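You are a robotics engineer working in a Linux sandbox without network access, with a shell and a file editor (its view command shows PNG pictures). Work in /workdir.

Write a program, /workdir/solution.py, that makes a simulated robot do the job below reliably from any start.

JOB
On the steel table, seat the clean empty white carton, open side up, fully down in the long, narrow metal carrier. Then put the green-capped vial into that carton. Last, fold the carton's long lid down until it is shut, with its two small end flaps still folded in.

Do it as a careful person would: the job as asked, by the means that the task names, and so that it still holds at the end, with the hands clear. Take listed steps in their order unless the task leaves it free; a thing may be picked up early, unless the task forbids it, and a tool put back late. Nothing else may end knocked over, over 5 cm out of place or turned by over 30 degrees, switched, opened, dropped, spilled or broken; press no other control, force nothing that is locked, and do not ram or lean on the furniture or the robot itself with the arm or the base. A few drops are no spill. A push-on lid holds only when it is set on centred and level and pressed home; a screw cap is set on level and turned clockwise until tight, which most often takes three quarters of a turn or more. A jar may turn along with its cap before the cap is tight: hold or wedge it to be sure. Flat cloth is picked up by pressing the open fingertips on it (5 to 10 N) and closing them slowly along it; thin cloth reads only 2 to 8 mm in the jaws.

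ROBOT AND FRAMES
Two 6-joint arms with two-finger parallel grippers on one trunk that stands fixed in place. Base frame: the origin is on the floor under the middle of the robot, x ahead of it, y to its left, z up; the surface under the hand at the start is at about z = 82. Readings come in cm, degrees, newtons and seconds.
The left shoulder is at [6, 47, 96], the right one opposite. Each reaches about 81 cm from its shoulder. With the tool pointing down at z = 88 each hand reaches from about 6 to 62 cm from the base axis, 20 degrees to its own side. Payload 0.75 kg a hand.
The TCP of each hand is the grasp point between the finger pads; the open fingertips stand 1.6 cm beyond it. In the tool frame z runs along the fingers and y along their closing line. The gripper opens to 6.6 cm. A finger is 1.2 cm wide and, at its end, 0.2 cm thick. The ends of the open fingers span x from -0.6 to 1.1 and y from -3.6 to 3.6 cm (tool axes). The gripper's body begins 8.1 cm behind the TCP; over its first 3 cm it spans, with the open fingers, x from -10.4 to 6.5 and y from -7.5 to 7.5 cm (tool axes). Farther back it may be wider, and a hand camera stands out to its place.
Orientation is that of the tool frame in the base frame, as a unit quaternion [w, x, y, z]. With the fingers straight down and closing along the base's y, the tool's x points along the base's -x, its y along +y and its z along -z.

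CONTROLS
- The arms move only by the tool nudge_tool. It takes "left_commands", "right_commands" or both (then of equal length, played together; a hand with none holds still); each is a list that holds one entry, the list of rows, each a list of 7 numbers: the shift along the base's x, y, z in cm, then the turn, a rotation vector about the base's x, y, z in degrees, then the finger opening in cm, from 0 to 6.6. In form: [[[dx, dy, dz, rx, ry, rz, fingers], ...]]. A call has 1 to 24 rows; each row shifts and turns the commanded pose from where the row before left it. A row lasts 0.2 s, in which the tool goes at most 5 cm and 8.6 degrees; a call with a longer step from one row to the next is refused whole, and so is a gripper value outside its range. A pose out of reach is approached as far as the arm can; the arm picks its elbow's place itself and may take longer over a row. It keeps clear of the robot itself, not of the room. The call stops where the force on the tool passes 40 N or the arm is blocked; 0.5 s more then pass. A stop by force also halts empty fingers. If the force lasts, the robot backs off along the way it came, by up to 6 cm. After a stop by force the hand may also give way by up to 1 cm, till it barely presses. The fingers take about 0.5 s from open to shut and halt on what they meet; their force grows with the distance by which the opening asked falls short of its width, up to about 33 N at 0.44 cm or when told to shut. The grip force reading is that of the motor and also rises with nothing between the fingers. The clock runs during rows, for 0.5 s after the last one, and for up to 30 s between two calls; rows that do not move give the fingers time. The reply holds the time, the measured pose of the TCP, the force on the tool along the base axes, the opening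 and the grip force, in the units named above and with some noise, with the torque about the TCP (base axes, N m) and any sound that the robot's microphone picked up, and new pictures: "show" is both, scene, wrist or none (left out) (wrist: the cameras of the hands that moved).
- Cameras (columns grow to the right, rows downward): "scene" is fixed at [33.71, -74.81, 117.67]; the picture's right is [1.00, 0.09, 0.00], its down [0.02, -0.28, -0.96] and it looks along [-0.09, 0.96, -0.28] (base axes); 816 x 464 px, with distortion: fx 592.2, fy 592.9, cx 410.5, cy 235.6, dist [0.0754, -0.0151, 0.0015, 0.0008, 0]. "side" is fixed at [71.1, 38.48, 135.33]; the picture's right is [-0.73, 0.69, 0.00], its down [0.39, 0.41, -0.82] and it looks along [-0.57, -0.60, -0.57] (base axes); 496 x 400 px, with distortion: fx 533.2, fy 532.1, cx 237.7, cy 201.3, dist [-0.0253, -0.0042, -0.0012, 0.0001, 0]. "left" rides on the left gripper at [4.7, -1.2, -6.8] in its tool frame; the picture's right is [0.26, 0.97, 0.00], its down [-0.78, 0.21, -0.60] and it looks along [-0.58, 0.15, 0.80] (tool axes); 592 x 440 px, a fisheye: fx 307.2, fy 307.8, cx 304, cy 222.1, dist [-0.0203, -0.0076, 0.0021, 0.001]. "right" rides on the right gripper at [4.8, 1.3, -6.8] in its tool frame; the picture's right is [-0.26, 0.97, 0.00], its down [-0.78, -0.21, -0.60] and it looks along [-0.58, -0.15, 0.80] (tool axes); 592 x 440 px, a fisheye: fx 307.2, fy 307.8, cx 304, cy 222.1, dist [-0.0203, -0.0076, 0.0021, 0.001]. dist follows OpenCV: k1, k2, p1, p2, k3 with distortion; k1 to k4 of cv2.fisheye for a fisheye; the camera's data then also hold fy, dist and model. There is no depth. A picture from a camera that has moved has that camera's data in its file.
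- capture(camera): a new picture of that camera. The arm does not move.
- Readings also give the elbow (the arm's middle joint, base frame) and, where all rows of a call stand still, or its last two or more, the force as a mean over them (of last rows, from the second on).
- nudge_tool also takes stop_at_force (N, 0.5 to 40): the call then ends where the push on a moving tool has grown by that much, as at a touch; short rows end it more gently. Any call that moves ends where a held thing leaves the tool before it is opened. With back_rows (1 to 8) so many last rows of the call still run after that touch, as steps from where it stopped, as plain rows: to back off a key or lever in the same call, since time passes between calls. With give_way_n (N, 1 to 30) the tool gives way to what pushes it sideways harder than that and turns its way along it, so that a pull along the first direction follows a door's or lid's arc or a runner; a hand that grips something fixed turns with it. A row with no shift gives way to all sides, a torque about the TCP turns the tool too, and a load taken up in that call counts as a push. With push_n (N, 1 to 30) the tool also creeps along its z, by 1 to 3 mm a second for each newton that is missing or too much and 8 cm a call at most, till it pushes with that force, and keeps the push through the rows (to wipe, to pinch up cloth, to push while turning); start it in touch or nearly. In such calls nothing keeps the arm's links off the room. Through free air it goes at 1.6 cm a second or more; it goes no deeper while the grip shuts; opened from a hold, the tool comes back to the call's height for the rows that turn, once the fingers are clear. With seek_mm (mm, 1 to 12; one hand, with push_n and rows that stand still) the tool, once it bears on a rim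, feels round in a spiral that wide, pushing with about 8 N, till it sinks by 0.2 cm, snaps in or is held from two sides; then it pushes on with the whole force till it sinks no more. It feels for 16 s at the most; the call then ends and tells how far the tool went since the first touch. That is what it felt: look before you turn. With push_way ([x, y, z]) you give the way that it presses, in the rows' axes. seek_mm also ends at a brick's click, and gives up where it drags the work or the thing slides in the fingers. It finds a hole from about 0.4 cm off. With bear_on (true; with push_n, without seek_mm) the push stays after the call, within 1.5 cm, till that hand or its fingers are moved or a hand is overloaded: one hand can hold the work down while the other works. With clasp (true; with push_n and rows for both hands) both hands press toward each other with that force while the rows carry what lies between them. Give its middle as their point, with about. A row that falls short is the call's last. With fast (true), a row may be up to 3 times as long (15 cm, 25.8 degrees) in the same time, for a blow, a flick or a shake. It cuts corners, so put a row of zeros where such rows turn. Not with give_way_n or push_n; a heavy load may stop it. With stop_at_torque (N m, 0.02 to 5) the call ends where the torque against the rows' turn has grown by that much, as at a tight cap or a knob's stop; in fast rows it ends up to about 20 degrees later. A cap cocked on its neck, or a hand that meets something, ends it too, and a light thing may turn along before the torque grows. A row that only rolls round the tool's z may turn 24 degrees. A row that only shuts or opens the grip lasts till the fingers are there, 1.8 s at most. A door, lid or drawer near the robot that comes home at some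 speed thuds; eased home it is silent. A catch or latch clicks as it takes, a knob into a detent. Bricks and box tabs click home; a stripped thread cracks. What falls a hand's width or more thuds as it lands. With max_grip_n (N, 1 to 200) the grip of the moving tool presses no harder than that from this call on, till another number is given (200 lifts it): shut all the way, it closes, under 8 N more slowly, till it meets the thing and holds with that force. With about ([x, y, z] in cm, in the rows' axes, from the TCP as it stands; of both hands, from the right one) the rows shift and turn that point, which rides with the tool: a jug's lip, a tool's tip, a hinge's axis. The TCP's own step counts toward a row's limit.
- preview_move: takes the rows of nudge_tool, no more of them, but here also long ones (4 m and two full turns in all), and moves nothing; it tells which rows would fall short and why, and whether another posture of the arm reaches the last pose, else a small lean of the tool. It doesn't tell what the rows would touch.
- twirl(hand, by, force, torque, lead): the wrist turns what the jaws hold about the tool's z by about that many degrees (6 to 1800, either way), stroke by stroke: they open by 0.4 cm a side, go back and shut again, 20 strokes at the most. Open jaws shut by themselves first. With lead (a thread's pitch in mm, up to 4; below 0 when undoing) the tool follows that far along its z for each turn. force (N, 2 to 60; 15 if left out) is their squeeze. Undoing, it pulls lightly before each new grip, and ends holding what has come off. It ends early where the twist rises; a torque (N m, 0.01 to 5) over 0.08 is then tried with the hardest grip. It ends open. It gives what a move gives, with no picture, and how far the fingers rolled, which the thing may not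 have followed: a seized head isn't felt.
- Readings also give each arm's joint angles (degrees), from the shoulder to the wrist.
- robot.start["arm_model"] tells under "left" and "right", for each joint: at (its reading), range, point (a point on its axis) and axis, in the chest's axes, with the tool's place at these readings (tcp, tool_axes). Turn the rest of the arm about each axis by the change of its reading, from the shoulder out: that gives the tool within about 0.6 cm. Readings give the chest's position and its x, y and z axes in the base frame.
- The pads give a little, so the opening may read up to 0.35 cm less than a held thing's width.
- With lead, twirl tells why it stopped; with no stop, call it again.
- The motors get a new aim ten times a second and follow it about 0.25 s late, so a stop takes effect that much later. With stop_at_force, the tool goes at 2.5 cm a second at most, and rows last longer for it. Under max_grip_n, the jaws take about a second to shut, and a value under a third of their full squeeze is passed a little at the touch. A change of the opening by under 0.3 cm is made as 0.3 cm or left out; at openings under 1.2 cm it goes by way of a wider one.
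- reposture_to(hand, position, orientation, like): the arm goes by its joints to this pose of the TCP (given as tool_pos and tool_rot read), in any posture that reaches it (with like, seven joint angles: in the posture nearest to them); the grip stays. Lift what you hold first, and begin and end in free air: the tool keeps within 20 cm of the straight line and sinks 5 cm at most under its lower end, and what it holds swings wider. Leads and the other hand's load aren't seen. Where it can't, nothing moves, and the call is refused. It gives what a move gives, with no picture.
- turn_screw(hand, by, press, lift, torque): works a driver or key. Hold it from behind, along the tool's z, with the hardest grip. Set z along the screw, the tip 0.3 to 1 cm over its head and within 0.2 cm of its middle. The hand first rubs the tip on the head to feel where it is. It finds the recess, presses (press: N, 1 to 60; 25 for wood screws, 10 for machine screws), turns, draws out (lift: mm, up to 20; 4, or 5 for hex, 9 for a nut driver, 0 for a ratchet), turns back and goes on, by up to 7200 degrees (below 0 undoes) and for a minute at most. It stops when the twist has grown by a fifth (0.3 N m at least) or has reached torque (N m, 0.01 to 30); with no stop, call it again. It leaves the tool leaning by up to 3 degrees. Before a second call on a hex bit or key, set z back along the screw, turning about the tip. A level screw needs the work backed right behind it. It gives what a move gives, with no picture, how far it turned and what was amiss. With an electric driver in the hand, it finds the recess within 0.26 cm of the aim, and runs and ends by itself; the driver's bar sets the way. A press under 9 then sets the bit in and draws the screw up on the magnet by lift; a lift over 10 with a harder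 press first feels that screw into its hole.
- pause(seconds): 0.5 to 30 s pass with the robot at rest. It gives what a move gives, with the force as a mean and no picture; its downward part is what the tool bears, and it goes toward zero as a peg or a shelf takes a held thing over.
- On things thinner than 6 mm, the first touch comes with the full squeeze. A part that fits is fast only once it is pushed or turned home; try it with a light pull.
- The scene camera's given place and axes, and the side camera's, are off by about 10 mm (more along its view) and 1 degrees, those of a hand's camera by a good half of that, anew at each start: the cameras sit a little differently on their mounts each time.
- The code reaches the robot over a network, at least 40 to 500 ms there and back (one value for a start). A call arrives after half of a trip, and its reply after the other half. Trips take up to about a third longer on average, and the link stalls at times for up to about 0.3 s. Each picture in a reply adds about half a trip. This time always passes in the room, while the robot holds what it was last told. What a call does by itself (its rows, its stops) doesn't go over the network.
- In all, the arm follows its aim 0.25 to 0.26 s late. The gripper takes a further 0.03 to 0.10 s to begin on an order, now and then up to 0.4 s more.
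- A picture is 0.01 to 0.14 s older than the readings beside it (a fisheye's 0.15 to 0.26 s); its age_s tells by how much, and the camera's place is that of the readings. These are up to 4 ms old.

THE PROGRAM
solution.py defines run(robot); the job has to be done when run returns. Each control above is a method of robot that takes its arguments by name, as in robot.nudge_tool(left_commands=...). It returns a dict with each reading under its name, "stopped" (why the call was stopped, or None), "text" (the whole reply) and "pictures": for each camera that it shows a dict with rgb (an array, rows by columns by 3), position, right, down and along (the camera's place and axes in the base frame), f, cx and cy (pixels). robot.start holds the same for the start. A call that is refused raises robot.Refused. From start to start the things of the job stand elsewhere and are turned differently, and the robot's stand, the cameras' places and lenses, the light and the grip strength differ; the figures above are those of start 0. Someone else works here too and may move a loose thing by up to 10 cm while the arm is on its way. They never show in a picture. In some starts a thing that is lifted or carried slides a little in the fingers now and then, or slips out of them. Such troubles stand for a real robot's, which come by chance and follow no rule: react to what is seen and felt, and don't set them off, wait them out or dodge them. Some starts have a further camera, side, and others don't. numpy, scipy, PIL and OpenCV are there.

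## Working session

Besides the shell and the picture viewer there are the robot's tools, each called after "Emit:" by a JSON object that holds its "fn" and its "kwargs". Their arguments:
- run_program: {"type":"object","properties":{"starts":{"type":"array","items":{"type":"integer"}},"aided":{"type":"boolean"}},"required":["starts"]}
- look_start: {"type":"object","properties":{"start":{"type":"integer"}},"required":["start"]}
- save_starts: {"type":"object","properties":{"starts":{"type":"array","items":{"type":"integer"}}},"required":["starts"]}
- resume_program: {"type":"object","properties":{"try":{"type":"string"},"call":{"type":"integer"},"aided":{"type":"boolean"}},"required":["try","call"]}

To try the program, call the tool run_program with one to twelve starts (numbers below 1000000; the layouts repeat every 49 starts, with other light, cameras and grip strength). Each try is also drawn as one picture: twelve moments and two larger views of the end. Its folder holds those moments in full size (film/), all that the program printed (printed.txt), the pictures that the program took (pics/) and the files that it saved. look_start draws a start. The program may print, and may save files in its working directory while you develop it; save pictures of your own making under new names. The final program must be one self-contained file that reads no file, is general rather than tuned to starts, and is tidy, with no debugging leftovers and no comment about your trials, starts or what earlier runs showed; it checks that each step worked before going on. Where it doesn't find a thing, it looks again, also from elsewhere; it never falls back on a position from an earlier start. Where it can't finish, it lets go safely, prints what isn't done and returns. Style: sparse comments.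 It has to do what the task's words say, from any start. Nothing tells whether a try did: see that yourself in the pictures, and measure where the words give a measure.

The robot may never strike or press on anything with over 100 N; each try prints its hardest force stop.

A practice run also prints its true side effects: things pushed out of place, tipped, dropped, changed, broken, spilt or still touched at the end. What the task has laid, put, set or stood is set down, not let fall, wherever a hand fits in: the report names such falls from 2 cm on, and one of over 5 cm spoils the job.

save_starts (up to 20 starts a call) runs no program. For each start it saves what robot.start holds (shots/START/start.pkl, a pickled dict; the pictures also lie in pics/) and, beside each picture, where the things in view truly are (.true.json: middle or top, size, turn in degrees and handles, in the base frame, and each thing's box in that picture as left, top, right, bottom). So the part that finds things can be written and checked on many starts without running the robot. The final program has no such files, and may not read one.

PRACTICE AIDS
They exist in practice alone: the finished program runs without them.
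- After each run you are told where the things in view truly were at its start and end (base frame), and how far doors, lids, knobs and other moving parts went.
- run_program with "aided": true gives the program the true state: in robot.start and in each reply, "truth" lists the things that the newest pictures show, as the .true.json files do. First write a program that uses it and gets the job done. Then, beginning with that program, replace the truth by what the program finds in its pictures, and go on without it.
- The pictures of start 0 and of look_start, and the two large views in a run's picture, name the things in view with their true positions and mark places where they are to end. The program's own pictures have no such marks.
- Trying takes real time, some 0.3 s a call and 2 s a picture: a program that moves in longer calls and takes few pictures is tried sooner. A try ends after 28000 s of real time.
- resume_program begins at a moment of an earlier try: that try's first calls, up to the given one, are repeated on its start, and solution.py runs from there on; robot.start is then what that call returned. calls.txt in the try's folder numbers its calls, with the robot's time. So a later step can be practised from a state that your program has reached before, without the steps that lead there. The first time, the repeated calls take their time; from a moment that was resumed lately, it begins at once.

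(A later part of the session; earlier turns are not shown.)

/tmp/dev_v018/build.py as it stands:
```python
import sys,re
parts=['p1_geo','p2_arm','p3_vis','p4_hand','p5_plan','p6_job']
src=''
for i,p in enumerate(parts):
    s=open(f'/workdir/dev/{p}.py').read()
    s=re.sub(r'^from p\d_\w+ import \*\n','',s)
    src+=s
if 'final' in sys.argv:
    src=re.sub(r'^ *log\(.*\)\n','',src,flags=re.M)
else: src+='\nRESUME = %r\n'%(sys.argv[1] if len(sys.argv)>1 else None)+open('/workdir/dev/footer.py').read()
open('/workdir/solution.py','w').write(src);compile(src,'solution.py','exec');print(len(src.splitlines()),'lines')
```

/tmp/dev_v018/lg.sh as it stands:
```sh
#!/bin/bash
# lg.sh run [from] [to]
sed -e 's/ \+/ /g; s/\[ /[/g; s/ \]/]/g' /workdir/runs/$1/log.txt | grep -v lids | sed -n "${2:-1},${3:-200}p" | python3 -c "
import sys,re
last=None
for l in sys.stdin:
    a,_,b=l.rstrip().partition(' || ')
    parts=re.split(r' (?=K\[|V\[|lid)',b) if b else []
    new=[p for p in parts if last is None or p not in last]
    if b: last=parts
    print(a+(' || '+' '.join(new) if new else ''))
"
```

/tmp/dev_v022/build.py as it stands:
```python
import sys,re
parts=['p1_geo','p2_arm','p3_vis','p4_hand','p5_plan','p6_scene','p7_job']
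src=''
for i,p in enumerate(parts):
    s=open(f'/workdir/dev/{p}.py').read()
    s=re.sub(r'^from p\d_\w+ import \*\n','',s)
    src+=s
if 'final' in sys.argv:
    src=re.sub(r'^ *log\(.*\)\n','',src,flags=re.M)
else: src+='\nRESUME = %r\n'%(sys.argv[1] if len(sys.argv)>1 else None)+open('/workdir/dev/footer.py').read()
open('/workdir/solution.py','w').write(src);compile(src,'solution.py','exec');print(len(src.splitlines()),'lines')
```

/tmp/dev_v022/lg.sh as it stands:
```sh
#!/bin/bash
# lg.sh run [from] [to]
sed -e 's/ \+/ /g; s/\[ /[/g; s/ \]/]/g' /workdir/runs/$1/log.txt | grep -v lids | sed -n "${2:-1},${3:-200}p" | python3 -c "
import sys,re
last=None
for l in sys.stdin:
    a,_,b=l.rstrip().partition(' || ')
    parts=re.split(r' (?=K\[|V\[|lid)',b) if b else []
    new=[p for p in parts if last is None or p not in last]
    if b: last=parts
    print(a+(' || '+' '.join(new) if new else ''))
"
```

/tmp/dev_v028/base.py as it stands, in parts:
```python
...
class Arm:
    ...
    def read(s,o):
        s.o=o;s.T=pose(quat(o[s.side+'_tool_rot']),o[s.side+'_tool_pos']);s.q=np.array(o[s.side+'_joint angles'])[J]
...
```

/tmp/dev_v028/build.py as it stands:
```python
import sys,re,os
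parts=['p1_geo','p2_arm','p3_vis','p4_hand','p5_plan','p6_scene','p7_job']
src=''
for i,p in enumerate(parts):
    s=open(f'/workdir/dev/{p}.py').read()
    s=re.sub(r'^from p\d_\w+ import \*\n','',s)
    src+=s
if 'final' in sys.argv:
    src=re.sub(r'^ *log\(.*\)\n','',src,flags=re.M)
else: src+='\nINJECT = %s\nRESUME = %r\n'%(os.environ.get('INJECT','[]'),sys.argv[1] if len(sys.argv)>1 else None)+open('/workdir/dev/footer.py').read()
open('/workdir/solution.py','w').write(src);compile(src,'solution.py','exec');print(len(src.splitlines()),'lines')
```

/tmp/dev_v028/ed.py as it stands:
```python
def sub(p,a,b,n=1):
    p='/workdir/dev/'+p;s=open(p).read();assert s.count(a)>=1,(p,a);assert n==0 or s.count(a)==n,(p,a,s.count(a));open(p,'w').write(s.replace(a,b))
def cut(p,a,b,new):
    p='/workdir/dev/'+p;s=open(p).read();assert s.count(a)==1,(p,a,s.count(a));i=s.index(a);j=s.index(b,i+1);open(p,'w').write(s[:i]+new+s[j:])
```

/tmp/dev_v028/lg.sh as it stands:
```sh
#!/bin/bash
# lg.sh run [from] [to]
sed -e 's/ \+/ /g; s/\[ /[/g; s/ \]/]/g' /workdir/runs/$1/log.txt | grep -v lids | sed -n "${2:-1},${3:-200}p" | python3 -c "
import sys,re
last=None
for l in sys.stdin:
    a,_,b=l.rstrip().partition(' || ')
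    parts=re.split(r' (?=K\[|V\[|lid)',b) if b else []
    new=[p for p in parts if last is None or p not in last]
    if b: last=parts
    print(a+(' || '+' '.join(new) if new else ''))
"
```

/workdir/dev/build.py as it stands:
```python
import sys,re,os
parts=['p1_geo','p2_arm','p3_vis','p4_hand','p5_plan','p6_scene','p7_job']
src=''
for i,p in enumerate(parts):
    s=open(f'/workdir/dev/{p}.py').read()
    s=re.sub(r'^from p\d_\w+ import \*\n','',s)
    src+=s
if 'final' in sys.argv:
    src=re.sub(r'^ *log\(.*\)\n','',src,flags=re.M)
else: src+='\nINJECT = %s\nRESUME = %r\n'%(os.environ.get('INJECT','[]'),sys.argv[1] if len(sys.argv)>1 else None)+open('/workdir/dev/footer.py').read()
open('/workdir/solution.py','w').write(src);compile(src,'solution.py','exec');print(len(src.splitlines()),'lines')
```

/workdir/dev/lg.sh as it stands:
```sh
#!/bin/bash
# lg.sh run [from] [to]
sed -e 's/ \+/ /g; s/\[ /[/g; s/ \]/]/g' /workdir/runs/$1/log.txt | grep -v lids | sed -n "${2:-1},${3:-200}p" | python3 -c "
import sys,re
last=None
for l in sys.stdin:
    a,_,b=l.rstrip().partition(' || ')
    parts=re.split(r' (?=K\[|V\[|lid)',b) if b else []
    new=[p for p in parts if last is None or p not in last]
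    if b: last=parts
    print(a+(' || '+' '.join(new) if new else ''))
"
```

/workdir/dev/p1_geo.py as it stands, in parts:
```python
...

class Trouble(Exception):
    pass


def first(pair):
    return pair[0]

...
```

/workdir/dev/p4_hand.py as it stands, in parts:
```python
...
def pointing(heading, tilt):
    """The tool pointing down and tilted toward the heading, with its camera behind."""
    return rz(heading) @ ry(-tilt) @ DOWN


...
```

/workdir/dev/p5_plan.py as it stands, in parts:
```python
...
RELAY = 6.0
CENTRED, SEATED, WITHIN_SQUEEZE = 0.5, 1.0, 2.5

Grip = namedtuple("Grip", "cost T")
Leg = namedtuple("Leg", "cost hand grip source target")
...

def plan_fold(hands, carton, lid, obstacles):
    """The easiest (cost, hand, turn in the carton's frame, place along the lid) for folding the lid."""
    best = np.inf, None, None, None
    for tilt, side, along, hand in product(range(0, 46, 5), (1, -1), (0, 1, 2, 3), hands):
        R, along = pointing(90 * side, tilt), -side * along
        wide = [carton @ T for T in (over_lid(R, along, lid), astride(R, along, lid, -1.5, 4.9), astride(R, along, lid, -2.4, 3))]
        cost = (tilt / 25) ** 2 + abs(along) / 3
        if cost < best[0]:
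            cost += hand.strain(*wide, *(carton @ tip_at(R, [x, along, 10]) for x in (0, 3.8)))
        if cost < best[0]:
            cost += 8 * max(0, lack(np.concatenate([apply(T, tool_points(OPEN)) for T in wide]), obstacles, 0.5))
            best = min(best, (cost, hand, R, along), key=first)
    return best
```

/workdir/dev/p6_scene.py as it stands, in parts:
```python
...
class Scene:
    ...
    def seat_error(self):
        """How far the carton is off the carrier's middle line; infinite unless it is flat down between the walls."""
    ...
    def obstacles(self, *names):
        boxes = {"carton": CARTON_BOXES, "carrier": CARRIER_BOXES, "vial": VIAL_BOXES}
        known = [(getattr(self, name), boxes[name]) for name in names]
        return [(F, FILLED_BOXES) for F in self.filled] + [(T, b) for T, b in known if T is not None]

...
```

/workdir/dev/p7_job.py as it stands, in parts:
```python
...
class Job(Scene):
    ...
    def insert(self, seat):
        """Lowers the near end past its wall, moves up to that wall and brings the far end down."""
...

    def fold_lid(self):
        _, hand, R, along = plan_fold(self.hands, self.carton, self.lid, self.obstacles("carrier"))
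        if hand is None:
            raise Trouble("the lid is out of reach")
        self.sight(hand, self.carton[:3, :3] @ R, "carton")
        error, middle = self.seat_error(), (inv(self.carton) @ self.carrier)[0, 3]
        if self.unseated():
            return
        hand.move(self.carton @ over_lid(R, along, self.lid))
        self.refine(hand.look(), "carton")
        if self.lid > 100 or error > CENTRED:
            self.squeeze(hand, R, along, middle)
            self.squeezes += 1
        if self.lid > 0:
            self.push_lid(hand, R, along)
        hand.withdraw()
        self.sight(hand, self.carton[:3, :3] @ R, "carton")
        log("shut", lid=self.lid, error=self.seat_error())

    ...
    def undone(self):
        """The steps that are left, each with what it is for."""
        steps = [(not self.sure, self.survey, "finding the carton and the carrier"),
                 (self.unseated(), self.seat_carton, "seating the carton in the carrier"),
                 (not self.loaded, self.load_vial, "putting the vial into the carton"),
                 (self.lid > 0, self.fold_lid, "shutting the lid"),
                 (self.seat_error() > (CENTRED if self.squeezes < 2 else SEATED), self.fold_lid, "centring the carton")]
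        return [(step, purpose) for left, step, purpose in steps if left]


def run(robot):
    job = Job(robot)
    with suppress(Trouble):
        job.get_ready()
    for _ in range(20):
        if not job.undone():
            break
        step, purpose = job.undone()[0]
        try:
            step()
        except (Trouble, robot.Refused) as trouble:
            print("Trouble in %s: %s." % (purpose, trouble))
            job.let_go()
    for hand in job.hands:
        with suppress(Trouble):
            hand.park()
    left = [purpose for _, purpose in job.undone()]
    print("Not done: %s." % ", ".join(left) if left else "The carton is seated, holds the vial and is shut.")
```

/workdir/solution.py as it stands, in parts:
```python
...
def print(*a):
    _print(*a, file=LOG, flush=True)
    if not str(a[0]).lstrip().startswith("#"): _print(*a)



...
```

```bash
cd /workdir; cp -r dev /tmp/dev_v033; python - <<'E'
import sys; sys.path.insert(0,'dev')
from ed import *
sub('p5_plan.py','''def plan_fold(hands, carton, lid, obstacles):
    """The easiest (cost, hand, turn in the carton's frame, place along the lid) for folding the lid."""
    best = np.inf, None, None, None
    for tilt, side, along, hand in product(range(0, 46, 5), (1, -1), (0, 1, 2, 3), hands):
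        R, along = pointing(90 * side, tilt), -side * along
''','''def plan_fold(hands, carton, lid, obstacles, spot=0.0):
    """The easiest (cost, hand, turn in the carton's frame, place along the lid) for work on the lid near the spot."""
    best = np.inf, None, None, None
    for tilt, side, back, hand in product(range(0, 46, 5), (1, -1), (0, 1, 2, 3), hands):
        R, along = pointing(90 * side, tilt), np.clip(spot - side * back, -END, END)
''')
sub('p5_plan.py','cost = (tilt / 25) ** 2 + abs(along) / 3','cost = (tilt / 25) ** 2 + abs(along - spot) / 3')
sub('p5_plan.py','CENTRED, SEATED, WITHIN_SQUEEZE = 0.5, 1.0, 2.5\n','CENTRED, SEATED, WITHIN_SQUEEZE = 0.5, 1.0, 2.5\nEND = 4.2\n')
sub('p7_job.py','''    def fold_lid(self):
        _, hand, R, along = plan_fold(self.hands, self.carton, self.lid, self.obstacles("carrier"))
''','''    def middle_line(self, along):
        """Where the carrier's middle line crosses the carton at this place along it."""
        T = inv(self.carton) @ self.carrier
        return T[0, 3] + (along - T[1, 3]) * T[0, 1] / T[1, 1]

    def fold_lid(self):
        askew = self.lid == 0 and abs(self.middle_line(END) - self.middle_line(0)) > 0.25
        spot = askew * max(-END, END, key=lambda end: abs(self.middle_line(end)))
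        _, hand, R, along = plan_fold(self.hands, self.carton, self.lid, self.obstacles("carrier"), spot)
''')
sub('p7_job.py','error, middle = self.seat_error(), (inv(self.carton) @ self.carrier)[0, 3]','error, middle = self.seat_error(), self.middle_line(along)')
sub('p7_job.py','self.squeezes < 2','self.squeezes < 4')
sub('p1_geo.py','''class Trouble(Exception):
    pass
''','''class Trouble(Exception):
    pass


MISHAPS = (Trouble, ValueError, cv2.error)
''')
sub('p7_job.py','except (Trouble, robot.Refused) as trouble:','except (*MISHAPS, robot.Refused) as trouble:')
E
grep -n "suppress(" dev/p*.py; ls runs/033_start42/*.pkl; grep -n STEP runs/033_start42/log.txt
```

```text
dev/p2_arm.py:105:            with suppress(self.robot.Refused):
dev/p7_job.py:104:        with suppress(Trouble):
dev/p7_job.py:124:            with suppress(Trouble):
dev/p7_job.py:128:            with suppress(Trouble):
dev/p7_job.py:131:            with suppress(Trouble):
dev/p7_job.py:135:                with suppress(Trouble):
dev/p7_job.py:393:    with suppress(Trouble):
dev/p7_job.py:405:        with suppress(Trouble):
runs/033_start42/records.pkl
runs/033_start42/state_103.pkl
runs/033_start42/state_123.pkl
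runs/033_start42/state_136.pkl
runs/033_start42/state_18.pkl
runs/033_start42/state_180.pkl
runs/033_start42/state_201.pkl
runs/033_start42/state_241.pkl
runs/033_start42/state_257.pkl
runs/033_start42/state_275.pkl
runs/033_start42/state_278.pkl
runs/033_start42/state_314.pkl
runs/033_start42/state_46.pkl
runs/033_start42/state_57.pkl
runs/033_start42/state_8.pkl
runs/033_start42/trace.pkl
1:#8 STEP survey
6:#18 STEP seat_carton
22:#46 STEP survey
34:#57 STEP seat_carton
57:#103 STEP load_vial
66:#123 STEP survey
71:#136 STEP load_vial
85:#180 STEP survey
106:#201 STEP load_vial
121:#241 STEP fold_lid
129:#257 STEP survey
144:#275 STEP seat_carton
147:#278 STEP fold_lid
160:#314 STEP fold_lid
```

```bash
cd /workdir; sed -i 's/suppress(Trouble)/suppress(*MISHAPS)/' dev/p7_job.py; python dev/build.py /workdir/runs/033_start42/state_314.pkl; sed -n 312,319p runs/033_start42/calls.txt | cut -c1-140
```

```text
1970 lines
312 480.5 s nudge_tool
313 482.9 s nudge_tool
314 483.9 s nudge_tool
315 484.1 s capture
316 486.7 s nudge_tool
317 487.6 s nudge_tool
318 487.9 s capture
319 491.2 s nudge_tool
```

Emit:
{"fn": "resume_program", "kwargs": {"try": "033_start42", "call": 315, "aided": true}}

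```text
start 42: the program ran to its end; ended at 544 s after 44 calls; force stops 0; side effects: none; picture: runs/034_start42/film.png
truly, at the start (base frame, cm): empty carton middle [32.7, 15.1, 84.0], turned -31.0 degrees; carton carrier top [32.5, 3.3, 82.4], turned 87.0 degrees; green-capped vial middle [25.1, -18.8, 83.7], turned -90.0 degrees; empty carton top [32.7, 15.1, 82.2], turned -31.0 degrees; carton lid middle [35.4, 13.5, 87.6], turned to 130.3 degrees (shut 0.0, open 165.0); flip-off cap middle [25.1, -18.8, 85.6], turned -90.0 degrees; carton carrier middle [32.5, 3.3, 83.8], turned 87.0 degrees; front dust flap middle [30.4, 11.2, 86.1], turned to -0.0 degrees (shut 0.0, open 150.0); rear dust flap middle [35.1, 18.9, 86.1], turned to -0.0 degrees (shut 0.0, open 150.0); front dust flap middle [40.7, 17.0, 87.3], turned to 112.0 degrees (shut 0.0, open 150.0); transparent box middle [48.6, -18.0, 84.7], turned -88.0 degrees; carton lid middle [47.3, 14.5, 87.7], turned to 125.0 degrees (shut 0.0, open 165.0); packed vial middle [42.7, 18.0, 84.1], turned 153.0 degrees; packed vial middle [42.9, 16.3, 84.1], turned -75.0 degrees; packed vial middle [44.8, 18.2, 84.1], turned 81.0 degrees; packed vial middle [45.0, 16.5, 84.1], turned -37.0 degrees
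truly, at the end (base frame, cm): empty carton middle [32.1, 3.1, 84.4], turned -96.0 degrees; carton carrier top [32.1, 3.5, 82.4], turned 86.0 degrees; green-capped vial middle [31.9, 3.6, 84.3], turned -71.0 degrees; empty carton top [32.1, 3.1, 82.6], turned -96.0 degrees; carton lid middle [32.1, 3.1, 86.6], turned to -0.0 degrees (shut 0.0, open 165.0); front dust flap middle [41.7, 51.1, 87.3], turned to 112.0 degrees (shut 0.0, open 150.0); sample box lid middle [46.9, 40.0, 86.8], turned to -0.0 degrees (shut 0.0, open 115.0); lidded sample box middle [47.1, 40.0, 84.3], turned -94.0 degrees; reject tray middle [48.1, -43.5, 84.2], turned -93.0 degrees; front dust flap middle [40.7, 17.0, 87.3], turned to 112.0 degrees (shut 0.0, open 150.0); capless vial middle [49.1, -44.8, 84.1], turned -40.0 degrees; vial rack middle [48.1, -32.5, 82.9], turned -90.0 degrees; capless vial middle [51.1, -41.8, 84.1], turned -90.0 degrees; oil-stained carton middle [48.1, 51.2, 84.0], turned -90.0 degrees; packed vial middle [42.7, 18.0, 84.1], turned 153.0 degrees; start button middle [50.7, -55.5, 88.2], slid to -0.0 (shut 0.0, open 0.4)
truly, parts that move: carton lid turns from 0 (shut) to 165 (open) degrees: 130.3 at the start, 130.3 to 131 on the way, 131 at the end; front dust flap turns from 0 (shut) to 150 (open) degrees: -0 at the start, -0 to -0 on the way, -0 at the end; rear dust flap turns from 0 (shut) to 150 (open) degrees: -0 at the start, -0 to -0 on the way, -0 at the end; front dust flap turns from 0 (shut) to 150 (open) degrees: 112 at the start, 112 to 112 on the way, 112 at the end; carton lid turns from 0 (shut) to 165 (open) degrees: 125 at the start, 125 to 125 on the way, 125 at the end; sample box lid turns from 0 (shut) to 115 (open) degrees: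 -0 at the start, -0 to -0 on the way, -0 at the end; carton lid turns from 0 (shut) to 165 (open) degrees: 125 at the start, 125 to 125 on the way, 125 at the end; front dust flap turns from 0 (shut) to 150 (open) degrees: 112 at the start, 112 to 112 on the way, 112 at the end
Trouble in centring the carton: the carton is no longer where it was.
The carton is seated, holds the vial and is shut.
final rel [-0.4  -0.03  0.35] lid -0.0 vial tilt 0
```

```bash
cd /workdir; bash dev/lg.sh 034_start42 | cut -c1-200 | grep -v "holding\|sight cost"
```

```text
#0 STEP fold_lid
#5 seated [31.7 2.3 81.5] y-96 t2.7 rel=[-0.26 -0.05 -8.08] s=[0.65 0.77 0.03 0.1] lid=0
#8 refine C [32.5 2.5 82.3] y-104 t1.9 score=0.82
#11 refine C [32.5 2.7 82.3] y-105 t2.8 score=0.7
#14 astride err=[-0.14 0.05 0.06]
#21 squeezed middle=0.86 at=[0.92 -4.22 3.02] || C[32.1 3.1 82.4] y-96 t0 rel[-0.4 -0.03 0.35] -2 V[31.9 3.6 84.3] t0
#26 seated [32.2 2.1 82.8] y-96 t5.1 rel=[0.54 -0.92 -2.11] s=[0.67 0.64 0.4 2.75] lid=35
#26 recognise K [32.1 2.1 83.] y-97 t4.7 score=0.66
#26 tipped [31.9 2.2 80.9] y-99 t7.4 score=0.48 roll=76 striped=False
#26 tipped [30.4 2.4 82.8] y80 t3.6 score=0.45 roll=-90 striped=False
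#26 recognise C [31.6 2.4 81.5] y80 t2.0 score=0.89 lid=0
Trouble in centring the carton: the carton is no longer where it was.
#26 STEP survey
#29 seated [32.4 2.6 82.3] y83 t4.0 rel=[-0.1 -0.25 -2.01] s=[0.67 0.81 0.17 2.05] lid=5
#32 seated [31.5 2.2 82.] y83 t0.6 rel=[-0.05 -0.28 -1.93] s=[0.63 0.81 0.14 1.65] lid=5
#32 STEP fold_lid
#35 seated [31.8 2.2 81.9] y84 t1.9 rel=[-0.13 -0.03 -3.07] s=[0.66 0.86 0.27 2.88] lid=0
#38 refine C [32.2 2.5 82.4] y81 t1.1 score=0.87
#41 seated [32.3 2.2 82.1] y84 t4.7 rel=[0.14 -0.06 -3.49] s=[0.62 0.86 0.3 4.45] lid=0
#41 shut lid=0 error=0.31
The carton is seated, holds the vial and is shut.
final rel [-0.4 -0.03 0.35] lid -0.0 vial tilt 0
# touched [('carton lid', [32.2, 3.8, 86.6], 0.7, 0), ('front dust flap', [27.7, 4.7, 86.5], 1.2, 0), ('rear dust flap', [36.6, 2.9, 86.5], 0.3, 0)]
```

```bash
cd /workdir; python dev/build.py final; python -m pyflakes solution.py 2>&1 | head; grep -n "log(" solution.py | grep -v "np.log"; grep -n "open(\|pickle\|truth" solution.py; awk 'length>130' solution.py | wc -l; python - <<'E'
import ast,re,collections
src=open('/workdir/solution.py').read()
t=ast.parse(src)
names=[n.name for n in ast.walk(t) if isinstance(n,(ast.FunctionDef,ast.ClassDef))]
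for n in t.body:
    if isinstance(n,ast.Assign):
        for x in ast.walk(n.targets[0]):
            if isinstance(x,ast.Name): names.append(x.id)
for n in set(names):
    if len(re.findall(r'\b'+n+r'\b',src))<2: print('unused',n)
# unused locals
for f in ast.walk(t):
    if isinstance(f,ast.FunctionDef):
        st={x.id for x in ast.walk(f) if isinstance(x,ast.Name) and isinstance(x.ctx,ast.Store)}|{a.arg for a in f.args.args}
        ld={x.id for x in ast.walk(f) if isinstance(x,ast.Name) and isinstance(x.ctx,ast.Load)}
        u=st-ld-{'_','self'}
        if u: print(f.name,u)
attrs=collections.Counter(x.attr for x in ast.walk(t) if isinstance(x,ast.Attribute) and isinstance(x.ctx,ast.Load))
print({x.attr for x in ast.walk(t) if isinstance(x,ast.Attribute) and isinstance(x.ctx,ast.Store) and not attrs[x.attr]})
E
```

```text
1811 lines
python3.13: No module named pyflakes
1551:    def check_open(self):
1617:        self.check_open()
1695:        self.check_open()
0
unused run
set()
```

```bash
cd /workdir; cp solution.py /tmp/final_v035.py; python - <<'E'
import random
random.seed(7)
L=[44,45,46,47,48,1,2,4,5,6,7,8,9,10,11,12,18,0,3,13,14,15,16,17]+list(range(19,44))
S=[49*random.randrange(5,20400)+l for l in L]
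for i in range(0,49,12): print(S[i:i+12],[s%49 for s in S[i:i+12]])
E
```

```text
[520228, 242497, 634204, 77810, 116570, 860637, 151363, 587367, 935954, 93351, 814975, 344968] [44, 45, 46, 47, 48, 1, 2, 4, 5, 6, 7, 8]
[60426, 138239, 696497, 671655, 112424, 386659, 145876, 885002, 681849, 95124, 908133, 199006] [9, 10, 11, 12, 18, 0, 3, 13, 14, 15, 16, 17]
[358699, 936312, 99589, 926857, 940431, 637171, 79846, 355227, 75046, 894033, 214061, 465236] [19, 20, 21, 22, 23, 24, 25, 26, 27, 28, 29, 30]
[673242, 231851, 868411, 189370, 916923, 495573, 899824, 290461, 165708, 934078, 917419, 301931] [31, 32, 33, 34, 35, 36, 37, 38, 39, 40, 41, 42]
[598186] [43]
```

Emit:
{"fn": "run_program", "kwargs": {"starts": [520228,242497,634204,77810,116570,860637,151363,587367,935954,93351,814975,344968]}}

```text
start 520228: the program ran to its end; ended at 224 s after 148 calls; force stops 0; side effects: none; picture: runs/035_start520228/film.png
truly, at the start (base frame, cm): empty carton middle [30.1, 12.6, 84.0], turned -83.0 degrees; carton carrier top [30.0, -12.2, 82.4], turned 169.0 degrees; green-capped vial middle [22.0, -18.8, 83.7], turned -90.0 degrees; empty carton top [30.1, 12.6, 82.2], turned -83.0 degrees; carton lid middle [30.5, 9.5, 87.6], turned to 130.3 degrees (shut 0.0, open 165.0); front dust flap middle [37.6, 17.0, 87.3], turned to 112.0 degrees (shut 0.0, open 150.0); rear dust flap middle [34.6, 13.1, 86.1], turned to -0.0 degrees (shut 0.0, open 150.0); carton lid middle [44.2, 14.5, 87.7], turned to 125.0 degrees (shut 0.0, open 165.0); packed vial middle [39.6, 18.0, 84.1], turned 153.0 degrees; packed vial middle [39.8, 16.3, 84.1], turned -75.0 degrees; carton carrier middle [30.0, -12.2, 83.8], turned 169.0 degrees; packed vial middle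 [41.7, 18.2, 84.1], turned 81.0 degrees; packed vial middle [41.9, 16.5, 84.1], turned -37.0 degrees; packed vial middle [43.9, 18.3, 84.1], turned 39.0 degrees; front dust flap middle [25.6, 12.0, 86.1], turned to -0.0 degrees (shut 0.0, open 150.0); packed vial middle [44.0, 16.6, 84.1], turned 126.0 degrees
truly, at the end (base frame, cm): empty carton middle [30.0, -11.8, 84.4], turned 169.0 degrees; carton carrier top [30.2, -11.7, 82.4], turned 170.0 degrees; green-capped vial middle [29.7, -11.8, 84.3], turned -147.0 degrees; empty carton top [30.0, -11.8, 82.6], turned 169.0 degrees; carton lid middle [30.0, -11.8, 86.6], turned to -0.0 degrees (shut 0.0, open 165.0); sample box lid middle [43.8, 40.0, 86.8], turned to -0.0 degrees (shut 0.0, open 115.0); front dust flap middle [38.6, 51.1, 87.3], turned to 112.0 degrees (shut 0.0, open 150.0); carton lid middle [45.0, 48.2, 87.7], turned to 125.0 degrees (shut 0.0, open 165.0); lidded sample box middle [44.0, 40.0, 84.3], turned -94.0 degrees; front dust flap middle [37.6, 17.0, 87.3], turned to 112.0 degrees (shut 0.0, open 150.0); reject tray middle [45.0, -43.5, 84.2], turned -93.0 degrees; capless vial middle [46.0, -44.8, 84.1], turned -40.0 degrees; vial rack middle [45.0, -32.5, 82.9], turned -90.0 degrees; rear dust flap middle [29.1, -16.2, 86.5], turned to -0.0 degrees (shut 0.0, open 150.0); capless vial middle [48.0, -41.8, 84.1], turned -90.0 degrees; packed vial middle [39.6, 18.0, 84.1], turned 153.0 degrees
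truly, parts that move: carton lid turns from 0 (shut) to 165 (open) degrees: 130.3 at the start, 130.3 to 130.3 on the way, 130.3 at the end; front dust flap turns from 0 (shut) to 150 (open) degrees: 112 at the start, 112 to 112 on the way, 112 at the end; rear dust flap turns from 0 (shut) to 150 (open) degrees: -0 at the start, -0 to -0 on the way, -0 at the end; carton lid turns from 0 (shut) to 165 (open) degrees: 125 at the start, 125 to 125 on the way, 125 at the end; front dust flap turns from 0 (shut) to 150 (open) degrees: -0 at the start, -0 to -0 on the way, -0 at the end; sample box lid turns from 0 (shut) to 115 (open) degrees: -0 at the start, -0 to -0 on the way, -0 at the end; front dust flap turns from 0 (shut) to 150 (open) degrees: 112 at the start, 112 to 112 on the way, 112 at the end; carton lid turns from 0 (shut) to 165 (open) degrees: 125 at the start, 125 to 125 on the way, 125 at the end
The carton is seated, holds the vial and is shut.

start 242497: the program ran to its end; ended at 252 s after 164 calls; force stops 0; side effects: none; picture: runs/035_start242497/film.png
truly, at the start (base frame, cm): empty carton middle [42.2, 9.8, 84.0], turned 61.0 degrees; carton carrier top [38.8, -8.3, 82.4], turned 73.0 degrees; green-capped vial middle [33.8, -18.8, 83.7], turned -90.0 degrees; empty carton top [42.2, 9.8, 82.2], turned 61.0 degrees; carton lid middle [43.7, 12.5, 87.6], turned to 130.3 degrees (shut 0.0, open 165.0); rear dust flap middle [38.3, 12.0, 86.1], turned to -0.0 degrees (shut 0.0, open 150.0); flip-off cap middle [33.8, -18.8, 85.6], turned -90.0 degrees; front dust flap middle [49.4, 17.0, 87.3], turned to 112.0 degrees (shut 0.0, open 150.0); front dust flap middle [46.2, 7.7, 86.1], turned to -0.0 degrees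 (shut 0.0, open 150.0); carton carrier middle [38.8, -8.3, 83.8], turned 73.0 degrees; packed vial middle [51.6, 16.3, 84.1], turned -75.0 degrees; packed vial middle [51.4, 18.0, 84.1], turned 153.0 degrees; carton lid middle [56.0, 14.5, 87.7], turned to 125.0 degrees (shut 0.0, open 165.0); packed vial middle [53.5, 18.2, 84.1], turned 81.0 degrees; packed vial middle [53.7, 16.5, 84.1], turned -37.0 degrees; packed vial middle [55.7, 18.3, 84.1], turned 39.0 degrees
truly, at the end (base frame, cm): empty carton middle [38.7, -8.2, 84.4], turned -107.0 degrees; carton carrier top [38.7, -8.3, 82.4], turned 73.0 degrees; green-capped vial middle [38.8, -8.1, 84.3], turned -77.0 degrees; empty carton top [38.7, -8.2, 82.6], turned -107.0 degrees; carton lid middle [38.7, -8.2, 86.6], turned to -0.0 degrees (shut 0.0, open 165.0); front dust flap middle [50.4, 51.1, 87.3], turned to 112.0 degrees (shut 0.0, open 150.0); sample box lid middle [55.6, 40.0, 86.8], turned to -0.0 degrees (shut 0.0, open 115.0); front dust flap middle [49.4, 17.0, 87.3], turned to 112.0 degrees (shut 0.0, open 150.0); carton lid middle [56.8, 48.2, 87.7], turned to 125.0 degrees (shut 0.0, open 165.0); lidded sample box middle [55.8, 40.0, 84.3], turned -94.0 degrees; reject tray middle [56.8, -43.5, 84.2], turned -93.0 degrees; start button middle [55.7, -55.5, 88.2], slid to -0.0 (shut 0.0, open 0.4); front dust flap middle [34.4, -6.9, 86.5], turned to -0.0 degrees (shut 0.0, open 150.0); vial rack middle [56.8, -32.5, 82.9], turned -90.0 degrees; flip-off cap middle [38.8, -8.1, 86.2], turned -77.0 degrees; capless vial middle [57.8, -44.8, 84.1], turned -40.0 degrees
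truly, parts that move: carton lid turns from 0 (shut) to 165 (open) degrees: 130.3 at the start, 130.3 to 130.3 on the way, 130.3 at the end; rear dust flap turns from 0 (shut) to 150 (open) degrees: -0 at the start, -0 to -0 on the way, -0 at the end; front dust flap turns from 0 (shut) to 150 (open) degrees: 112 at the start, 112 to 112 on the way, 112 at the end; front dust flap turns from 0 (shut) to 150 (open) degrees: -0 at the start, -0 to -0 on the way, -0 at the end; carton lid turns from 0 (shut) to 165 (open) degrees: 125 at the start, 125 to 125 on the way, 125 at the end; front dust flap turns from 0 (shut) to 150 (open) degrees: 112 at the start, 112 to 112 on the way, 112 at the end; sample box lid turns from 0 (shut) to 115 (open) degrees: -0 at the start, -0 to -0 on the way, -0 at the end; carton lid turns from 0 (shut) to 165 (open) degrees: 125 at the start, 125 to 125 on the way, 125 at the end
The carton is seated, holds the vial and is shut.

start 634204: the program ran to its end; ended at 233 s after 144 calls; force stops 0; side effects: none; picture: runs/035_start634204/film.png
truly, at the start (base frame, cm): empty carton middle [40.8, 6.8, 84.0], turned -108.0 degrees; carton carrier top [32.4, -3.3, 82.4], turned 91.0 degrees; green-capped vial middle [29.3, -18.8, 83.7], turned -90.0 degrees; carton lid middle [39.8, 3.8, 87.6], turned to 130.3 degrees (shut 0.0, open 165.0); front dust flap middle [36.5, 8.1, 86.1], turned to -0.0 degrees (shut 0.0, open 150.0); front dust flap middle [44.9, 17.0, 87.3], turned to 112.0 degrees (shut 0.0, open 150.0); rear dust flap middle [45.1, 5.4, 86.1], turned to -0.0 degrees (shut 0.0, open 150.0); flip-off cap middle [29.3, -18.8, 85.6], turned -90.0 degrees; packed vial middle [46.9, 18.0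, 84.1], turned 153.0 degrees; packed vial middle [47.1, 16.3, 84.1], turned -75.0 degrees; carton lid middle [51.5, 14.5, 87.7], turned to 125.0 degrees (shut 0.0, open 165.0); carton carrier middle [32.4, -3.3, 83.8], turned 91.0 degrees; packed vial middle [49.0, 18.2, 84.1], turned 81.0 degrees; packed vial middle [49.2, 16.5, 84.1], turned -37.0 degrees; packed vial middle [51.2, 18.3, 84.1], turned 39.0 degrees; packed vial middle [51.3, 16.6, 84.1], turned 126.0 degrees
truly, at the end (base frame, cm): empty carton middle [32.5, -3.3, 84.4], turned -89.0 degrees; carton carrier top [32.4, -3.3, 82.4], turned 91.0 degrees; green-capped vial middle [32.6, -3.5, 84.3], turned -73.0 degrees; empty carton top [32.5, -3.3, 82.6], turned -89.0 degrees; carton lid middle [32.5, -3.3, 86.6], turned to -0.0 degrees (shut 0.0, open 165.0); front dust flap middle [45.9, 51.1, 87.3], turned to 112.0 degrees (shut 0.0, open 150.0); sample box lid middle [51.1, 40.0, 86.8], turned to -0.0 degrees (shut 0.0, open 115.0); carton lid middle [52.3, 48.2, 87.7], turned to 125.0 degrees (shut 0.0, open 165.0); front dust flap middle [44.9, 17.0, 87.3], turned to 112.0 degrees (shut 0.0, open 150.0); lidded sample box middle [51.3, 40.0, 84.3], turned -94.0 degrees; reject tray middle [52.2, -43.5, 84.2], turned -93.0 degrees; vial rack middle [52.3, -32.5, 82.9], turned -90.0 degrees; capless vial middle [53.2, -44.8, 84.1], turned -40.0 degrees; capless vial middle [55.2, -41.8, 84.1], turned -90.0 degrees; packed vial middle [46.9, 18.0, 84.1], turned 153.0 degrees; oil-stained carton middle [52.3, 51.2, 84.0], turned -90.0 degrees
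truly, parts that move: carton lid turns from 0 (shut) to 165 (open) degrees: 130.3 at the start, 130.3 to 130.3 on the way, 130.3 at the end; front dust flap turns from 0 (shut) to 150 (open) degrees: -0 at the start, -0 to -0 on the way, -0 at the end; front dust flap turns from 0 (shut) to 150 (open) degrees: 112 at the start, 112 to 112 on the way, 112 at the end; rear dust flap turns from 0 (shut) to 150 (open) degrees: -0 at the start, -0 to -0 on the way, -0 at the end; carton lid turns from 0 (shut) to 165 (open) degrees: 125 at the start, 125 to 125 on the way, 125 at the end; front dust flap turns from 0 (shut) to 150 (open) degrees: 112 at the start, 112 to 112 on the way, 112 at the end; sample box lid turns from 0 (shut) to 115 (open) degrees: -0 at the start, -0 to -0 on the way, -0 at the end; carton lid turns from 0 (shut) to 165 (open) degrees: 125 at the start, 125 to 125 on the way, 125 at the end
The carton is seated, holds the vial and is shut.

start 77810: the program ran to its end; ended at 208 s after 132 calls; force stops 0; side effects: none; picture: runs/035_start77810/film.png
truly, at the start (base frame, cm): empty carton middle [44.9, 18.9, 84.0], turned -17.0 degrees; carton carrier top [34.2, -5.6, 82.4], turned -119.0 degrees; green-capped vial middle [38.5, -18.8, 83.7], turned -90.0 degrees; empty carton top [44.9, 18.9, 82.2], turned -17.0 degrees; carton lid middle [47.9, 18.0, 87.6], turned to 130.3 degrees (shut 0.0, open 165.0); carton carrier middle [34.2, -5.6, 83.8], turned -119.0 degrees; flip-off cap middle [38.5, -18.8, 85.6], turned -90.0 degrees; front dust flap middle [43.6, 14.6, 86.1], turned to -0.0 degrees (shut 0.0, open 150.0); rear dust flap middle [46.3, 23.2, 86.1], turned to -0.0 degrees (shut 0.0, open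 150.0); front dust flap middle [54.1, 17.0, 87.3], turned to 112.0 degrees (shut 0.0, open 150.0); packed vial middle [56.1, 18.0, 84.1], turned 153.0 degrees; tool drawer middle [33.7, -16.8, 70.0], slid to 0.0 (shut 0.0, open 30.0); packed vial middle [56.3, 16.3, 84.1], turned -75.0 degrees; carton lid middle [60.7, 14.5, 87.7], turned to 125.0 degrees (shut 0.0, open 165.0); packed vial middle [58.2, 18.2, 84.1], turned 81.0 degrees; packed vial middle [58.4, 16.5, 84.1], turned -37.0 degrees
truly, at the end (base frame, cm): empty carton middle [34.2, -5.5, 84.4], turned -120.0 degrees; carton carrier top [34.0, -5.5, 82.4], turned -119.0 degrees; green-capped vial middle [34.4, -5.5, 84.3], turned -74.0 degrees; empty carton top [34.2, -5.5, 82.6], turned -120.0 degrees; carton lid middle [34.2, -5.5, 86.6], turned to -0.0 degrees (shut 0.0, open 165.0); start button middle [50.7, -55.5, 88.2], slid to -0.0 (shut 0.0, open 0.4); front dust flap middle [55.1, 51.1, 87.3], turned to 112.0 degrees (shut 0.0, open 150.0); rear dust flap middle [38.1, -7.7, 86.5], turned to -0.0 degrees (shut 0.0, open 150.0); sample box lid middle [60.3, 40.0, 86.8], turned to -0.0 degrees (shut 0.0, open 115.0); stop button middle [50.7, -62.4, 88.2], slid to -0.0 (shut 0.0, open 0.4); front dust flap middle [54.1, 17.0, 87.3], turned to 112.0 degrees (shut 0.0, open 150.0); flip-off cap middle [34.4, -5.5, 86.2], turned -74.0 degrees; carton drawer middle [33.7, 26.4, 70.0], slid to 0.0 (shut 0.0, open 30.0); power switch middle [58.7, -55.5, 88.8], turned to 90.0 degrees (shut 0.0, open 90.0); carton lid middle [61.5, 48.2, 87.7], turned to 125.0 degrees (shut 0.0, open 165.0); lidded sample box middle [60.5, 40.0, 84.3], turned -94.0 degrees
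truly, parts that move: carton lid turns from 0 (shut) to 165 (open) degrees: 130.3 at the start, 130.3 to 130.3 on the way, 130.3 at the end; front dust flap turns from 0 (shut) to 150 (open) degrees: -0 at the start, -0 to -0 on the way, -0 at the end; rear dust flap turns from 0 (shut) to 150 (open) degrees: -0 at the start, -0 to -0 on the way, -0 at the end; front dust flap turns from 0 (shut) to 150 (open) degrees: 112 at the start, 112 to 112 on the way, 112 at the end; tool drawer slides from 0 (shut) to 300 (open) mm: 0 at the start, 0 to 0 on the way, 0 at the end; carton lid turns from 0 (shut) to 165 (open) degrees: 125 at the start, 125 to 125 on the way, 125 at the end; carton lid turns from 0 (shut) to 165 (open) degrees: 130.3 at the start, -0 to 130.9 on the way, -0 at the end; front dust flap turns from 0 (shut) to 150 (open) degrees: 112 at the start, 112 to 112 on the way, 112 at the end
The carton is seated, holds the vial and is shut.

start 116570: the program ran to its end; ended at 213 s after 135 calls; force stops 0; side effects: none; picture: runs/035_start116570/film.png
truly, at the start (base frame, cm): empty carton middle [32.4, 0.9, 84.0], turned -139.0 degrees; carton carrier top [35.0, -17.9, 82.4], turned -176.0 degrees; green-capped vial middle [23.0, -23.8, 83.7], turned -90.0 degrees; empty carton top [32.4, 0.9, 82.2], turned -139.0 degrees; carton lid middle [30.1, -1.1, 87.6], turned to 130.3 degrees (shut 0.0, open 165.0); front dust flap middle [29.4, 4.3, 86.1], turned to -0.0 degrees (shut 0.0, open 150.0); carton carrier middle [35.0, -17.9, 83.8], turned -176.0 degrees; flip-off cap middle [23.0, -23.8, 85.6], turned -90.0 degrees; front dust flap middle [38.6, 12.0, 87.3], turned to 112.0 degrees (shut 0.0, open 150.0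); rear dust flap middle [35.3, -2.5, 86.1], turned to -0.0 degrees (shut 0.0, open 150.0); carton lid middle [45.2, 9.5, 87.7], turned to 125.0 degrees (shut 0.0, open 165.0); packed vial middle [40.8, 11.3, 84.1], turned -75.0 degrees; packed vial middle [40.6, 13.0, 84.1], turned 153.0 degrees; transparent box middle [46.5, -23.0, 84.7], turned -88.0 degrees; packed vial middle [42.9, 11.5, 84.1], turned -37.0 degrees; packed vial middle [42.7, 13.2, 84.1], turned 81.0 degrees
truly, at the end (base frame, cm): empty carton middle [35.1, -17.9, 84.4], turned -177.0 degrees; carton carrier top [35.1, -18.1, 82.4], turned -176.0 degrees; green-capped vial middle [35.1, -18.1, 84.3], turned -128.0 degrees; empty carton top [35.1, -17.9, 82.6], turned -177.0 degrees; carton lid middle [35.1, -17.9, 86.6], turned to -0.0 degrees (shut 0.0, open 165.0); front dust flap middle [39.6, 46.1, 87.3], turned to 112.0 degrees (shut 0.0, open 150.0); sample box lid middle [44.8, 35.0, 86.8], turned to -0.0 degrees (shut 0.0, open 115.0); carton lid middle [46.0, 43.2, 87.7], turned to 125.0 degrees (shut 0.0, open 165.0); rear dust flap middle [35.3, -22.4, 86.5], turned to -0.0 degrees (shut 0.0, open 150.0); lidded sample box middle [45.0, 35.0, 84.3], turned -94.0 degrees; flip-off cap middle [35.1, -18.1, 86.2], turned -128.0 degrees; oil-stained carton middle [46.0, 46.2, 84.0], turned -90.0 degrees; vial rack middle [46.0, -37.5, 82.9], turned -90.0 degrees; reject tray middle [45.9, -48.5, 84.2], turned -93.0 degrees; rear dust flap middle [52.6, 46.1, 87.3], turned to 118.0 degrees (shut 0.0, open 150.0); capless vial middle [46.9, -49.8, 84.1], turned -40.0 degrees
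truly, parts that move: carton lid turns from 0 (shut) to 165 (open) degrees: 130.3 at the start, 130.3 to 130.3 on the way, 130.3 at the end; front dust flap turns from 0 (shut) to 150 (open) degrees: -0 at the start, -0 to -0 on the way, -0 at the end; front dust flap turns from 0 (shut) to 150 (open) degrees: 112 at the start, 112 to 112 on the way, 112 at the end; rear dust flap turns from 0 (shut) to 150 (open) degrees: -0 at the start, -0 to 118 on the way, -0 at the end; carton lid turns from 0 (shut) to 165 (open) degrees: 125 at the start, 125 to 125 on the way, 125 at the end; rear dust flap turns from 0 (shut) to 150 (open) degrees: -0 at the start, -0 to -0 on the way, -0 at the end; front dust flap turns from 0 (shut) to 150 (open) degrees: 112 at the start, 112 to 112 on the way, 112 at the end; sample box lid turns from 0 (shut) to 115 (open) degrees: -0 at the start, -0 to -0 on the way, -0 at the end
The carton is seated, holds the vial and is shut.

start 860637: the program ran to its end; ended at 213 s after 150 calls; force stops 0; side effects: none; picture: runs/035_start860637/film.png
truly, at the start (base frame, cm): empty carton middle [41.4, 12.5, 84.0], turned -24.0 degrees; carton carrier top [46.0, 1.4, 82.4], turned -89.0 degrees; green-capped vial middle [28.9, -13.8, 83.7], turned -90.0 degrees; empty carton top [41.4, 12.5, 82.2], turned -24.0 degrees; carton lid middle [44.2, 11.2, 87.6], turned to 130.3 degrees (shut 0.0, open 165.0); flip-off cap middle [28.9, -13.8, 85.6], turned -90.0 degrees; front dust flap middle [44.5, 22.0, 87.3], turned to 112.0 degrees (shut 0.0, open 150.0); rear dust flap middle [43.3, 16.6, 86.1], turned to -0.0 degrees (shut 0.0, open 150.0); front dust flap middle [39.6, 8.4, 86.1], turned to -0.0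 degrees (shut 0.0, open 150.0); carton carrier middle [46.0, 1.4, 83.8], turned -89.0 degrees; carton lid middle [51.1, 19.5, 87.7], turned to 125.0 degrees (shut 0.0, open 165.0); packed vial middle [46.7, 21.3, 84.1], turned -75.0 degrees; packed vial middle [46.5, 23.0, 84.1], turned 153.0 degrees; packed vial middle [48.8, 21.5, 84.1], turned -37.0 degrees; packed vial middle [48.6, 23.2, 84.1], turned 81.0 degrees; packed vial middle [50.9, 21.6, 84.1], turned 126.0 degrees
truly, at the end (base frame, cm): empty carton middle [45.9, 1.7, 84.4], turned -90.0 degrees; carton carrier top [45.7, 1.5, 82.4], turned -89.0 degrees; green-capped vial middle [45.5, 1.4, 84.3], turned -108.0 degrees; empty carton top [45.9, 1.7, 82.6], turned -90.0 degrees; carton lid middle [45.9, 1.7, 86.6], turned to -0.0 degrees (shut 0.0, open 165.0); front dust flap middle [44.5, 22.0, 87.3], turned to 112.0 degrees (shut 0.0, open 150.0); sample box lid middle [50.7, 45.0, 86.8], turned to -0.0 degrees (shut 0.0, open 115.0); front dust flap middle [45.5, 56.1, 87.3], turned to 112.0 degrees (shut 0.0, open 150.0); packed vial middle [46.5, 23.0, 84.1], turned 153.0 degrees; lidded sample box middle [50.9, 45.0, 84.3], turned -94.0 degrees; reject tray middle [51.9, -38.5, 84.2], turned -93.0 degrees; packed vial middle [46.7, 21.3, 84.1], turned -75.0 degrees; carton lid middle [51.9, 53.2, 87.7], turned to 125.0 degrees (shut 0.0, open 165.0); capless vial middle [52.9, -39.8, 84.1], turned -40.0 degrees; packed vial middle [48.6, 23.2, 84.1], turned 81.0 degrees; packed vial middle [48.8, 21.5, 84.1], turned -37.0 degrees
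truly, parts that move: carton lid turns from 0 (shut) to 165 (open) degrees: 130.3 at the start, 130.3 to 130.3 on the way, 130.3 at the end; front dust flap turns from 0 (shut) to 150 (open) degrees: 112 at the start, 112 to 112 on the way, 112 at the end; rear dust flap turns from 0 (shut) to 150 (open) degrees: -0 at the start, -0 to -0 on the way, -0 at the end; front dust flap turns from 0 (shut) to 150 (open) degrees: -0 at the start, -0 to -0 on the way, -0 at the end; carton lid turns from 0 (shut) to 165 (open) degrees: 125 at the start, 125 to 125 on the way, 125 at the end; carton lid turns from 0 (shut) to 165 (open) degrees: 130.3 at the start, 130.3 to 130.9 on the way, 130.9 at the end; sample box lid turns from 0 (shut) to 115 (open) degrees: -0 at the start, -0 to -0 on the way, -0 at the end; front dust flap turns from 0 (shut) to 150 (open) degrees: 112 at the start, 112 to 112 on the way, 112 at the end
The carton is seated, holds the vial and is shut.

start 151363: the program ran to its end; ended at 219 s after 142 calls; force stops 0; side effects: none; picture: runs/035_start151363/film.png
truly, at the start (base frame, cm): empty carton middle [50.2, 14.9, 84.0], turned 16.0 degrees; carton carrier top [39.7, -4.3, 82.4], turned 167.0 degrees; green-capped vial middle [39.4, -18.8, 83.7], turned -90.0 degrees; empty carton top [50.2, 14.9, 82.2], turned 16.0 degrees; carton lid middle [53.2, 15.8, 87.6], turned to 130.3 degrees (shut 0.0, open 165.0); carton carrier middle [39.7, -4.3, 83.8], turned 167.0 degrees; flip-off cap middle [39.4, -18.8, 85.6], turned -90.0 degrees; front dust flap middle [51.5, 10.6, 86.1], turned to -0.0 degrees (shut 0.0, open 150.0); rear dust flap middle [49.0, 19.2, 86.1], turned to -0.0 degrees (shut 0.0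, open 150.0); front dust flap middle [55.0, 17.0, 87.3], turned to 112.0 degrees (shut 0.0, open 150.0); tool drawer middle [33.7, -16.8, 70.0], slid to 0.0 (shut 0.0, open 30.0); packed vial middle [57.0, 18.0, 84.1], turned 153.0 degrees; packed vial middle [57.2, 16.3, 84.1], turned -75.0 degrees; carton lid middle [61.6, 14.5, 87.7], turned to 125.0 degrees (shut 0.0, open 165.0); packed vial middle [59.1, 18.2, 84.1], turned 81.0 degrees; packed vial middle [59.3, 16.5, 84.1], turned -37.0 degrees
truly, at the end (base frame, cm): empty carton middle [39.4, -4.0, 84.4], turned -12.0 degrees; carton carrier top [39.8, -4.1, 82.4], turned 167.0 degrees; green-capped vial middle [39.6, -4.0, 84.3], turned -130.0 degrees; empty carton top [39.4, -4.0, 82.6], turned -12.0 degrees; carton lid middle [39.4, -4.0, 86.6], turned to -0.0 degrees (shut 0.0, open 165.0); start button middle [50.7, -55.5, 88.2], slid to -0.0 (shut 0.0, open 0.4); front dust flap middle [56.0, 51.1, 87.3], turned to 112.0 degrees (shut 0.0, open 150.0); front dust flap middle [38.5, -8.4, 86.5], turned to -0.0 degrees (shut 0.0, open 150.0); sample box lid middle [61.2, 40.0, 86.8], turned to -0.0 degrees (shut 0.0, open 115.0); power switch middle [58.7, -55.5, 88.8], turned to 90.0 degrees (shut 0.0, open 90.0); front dust flap middle [55.0, 17.0, 87.3], turned to 112.0 degrees (shut 0.0, open 150.0); carton lid middle [62.4, 48.2, 87.7], turned to 125.0 degrees (shut 0.0, open 165.0); lidded sample box middle [61.4, 40.0, 84.3], turned -94.0 degrees; flip-off cap middle [39.6, -4.0, 86.2], turned -130.0 degrees; reject tray middle [62.4, -43.5, 84.2], turned -93.0 degrees; kitchen scale tare button middle [37.4, 74.5, 87.9], slid to -0.0 (shut 0.0, open 0.2)
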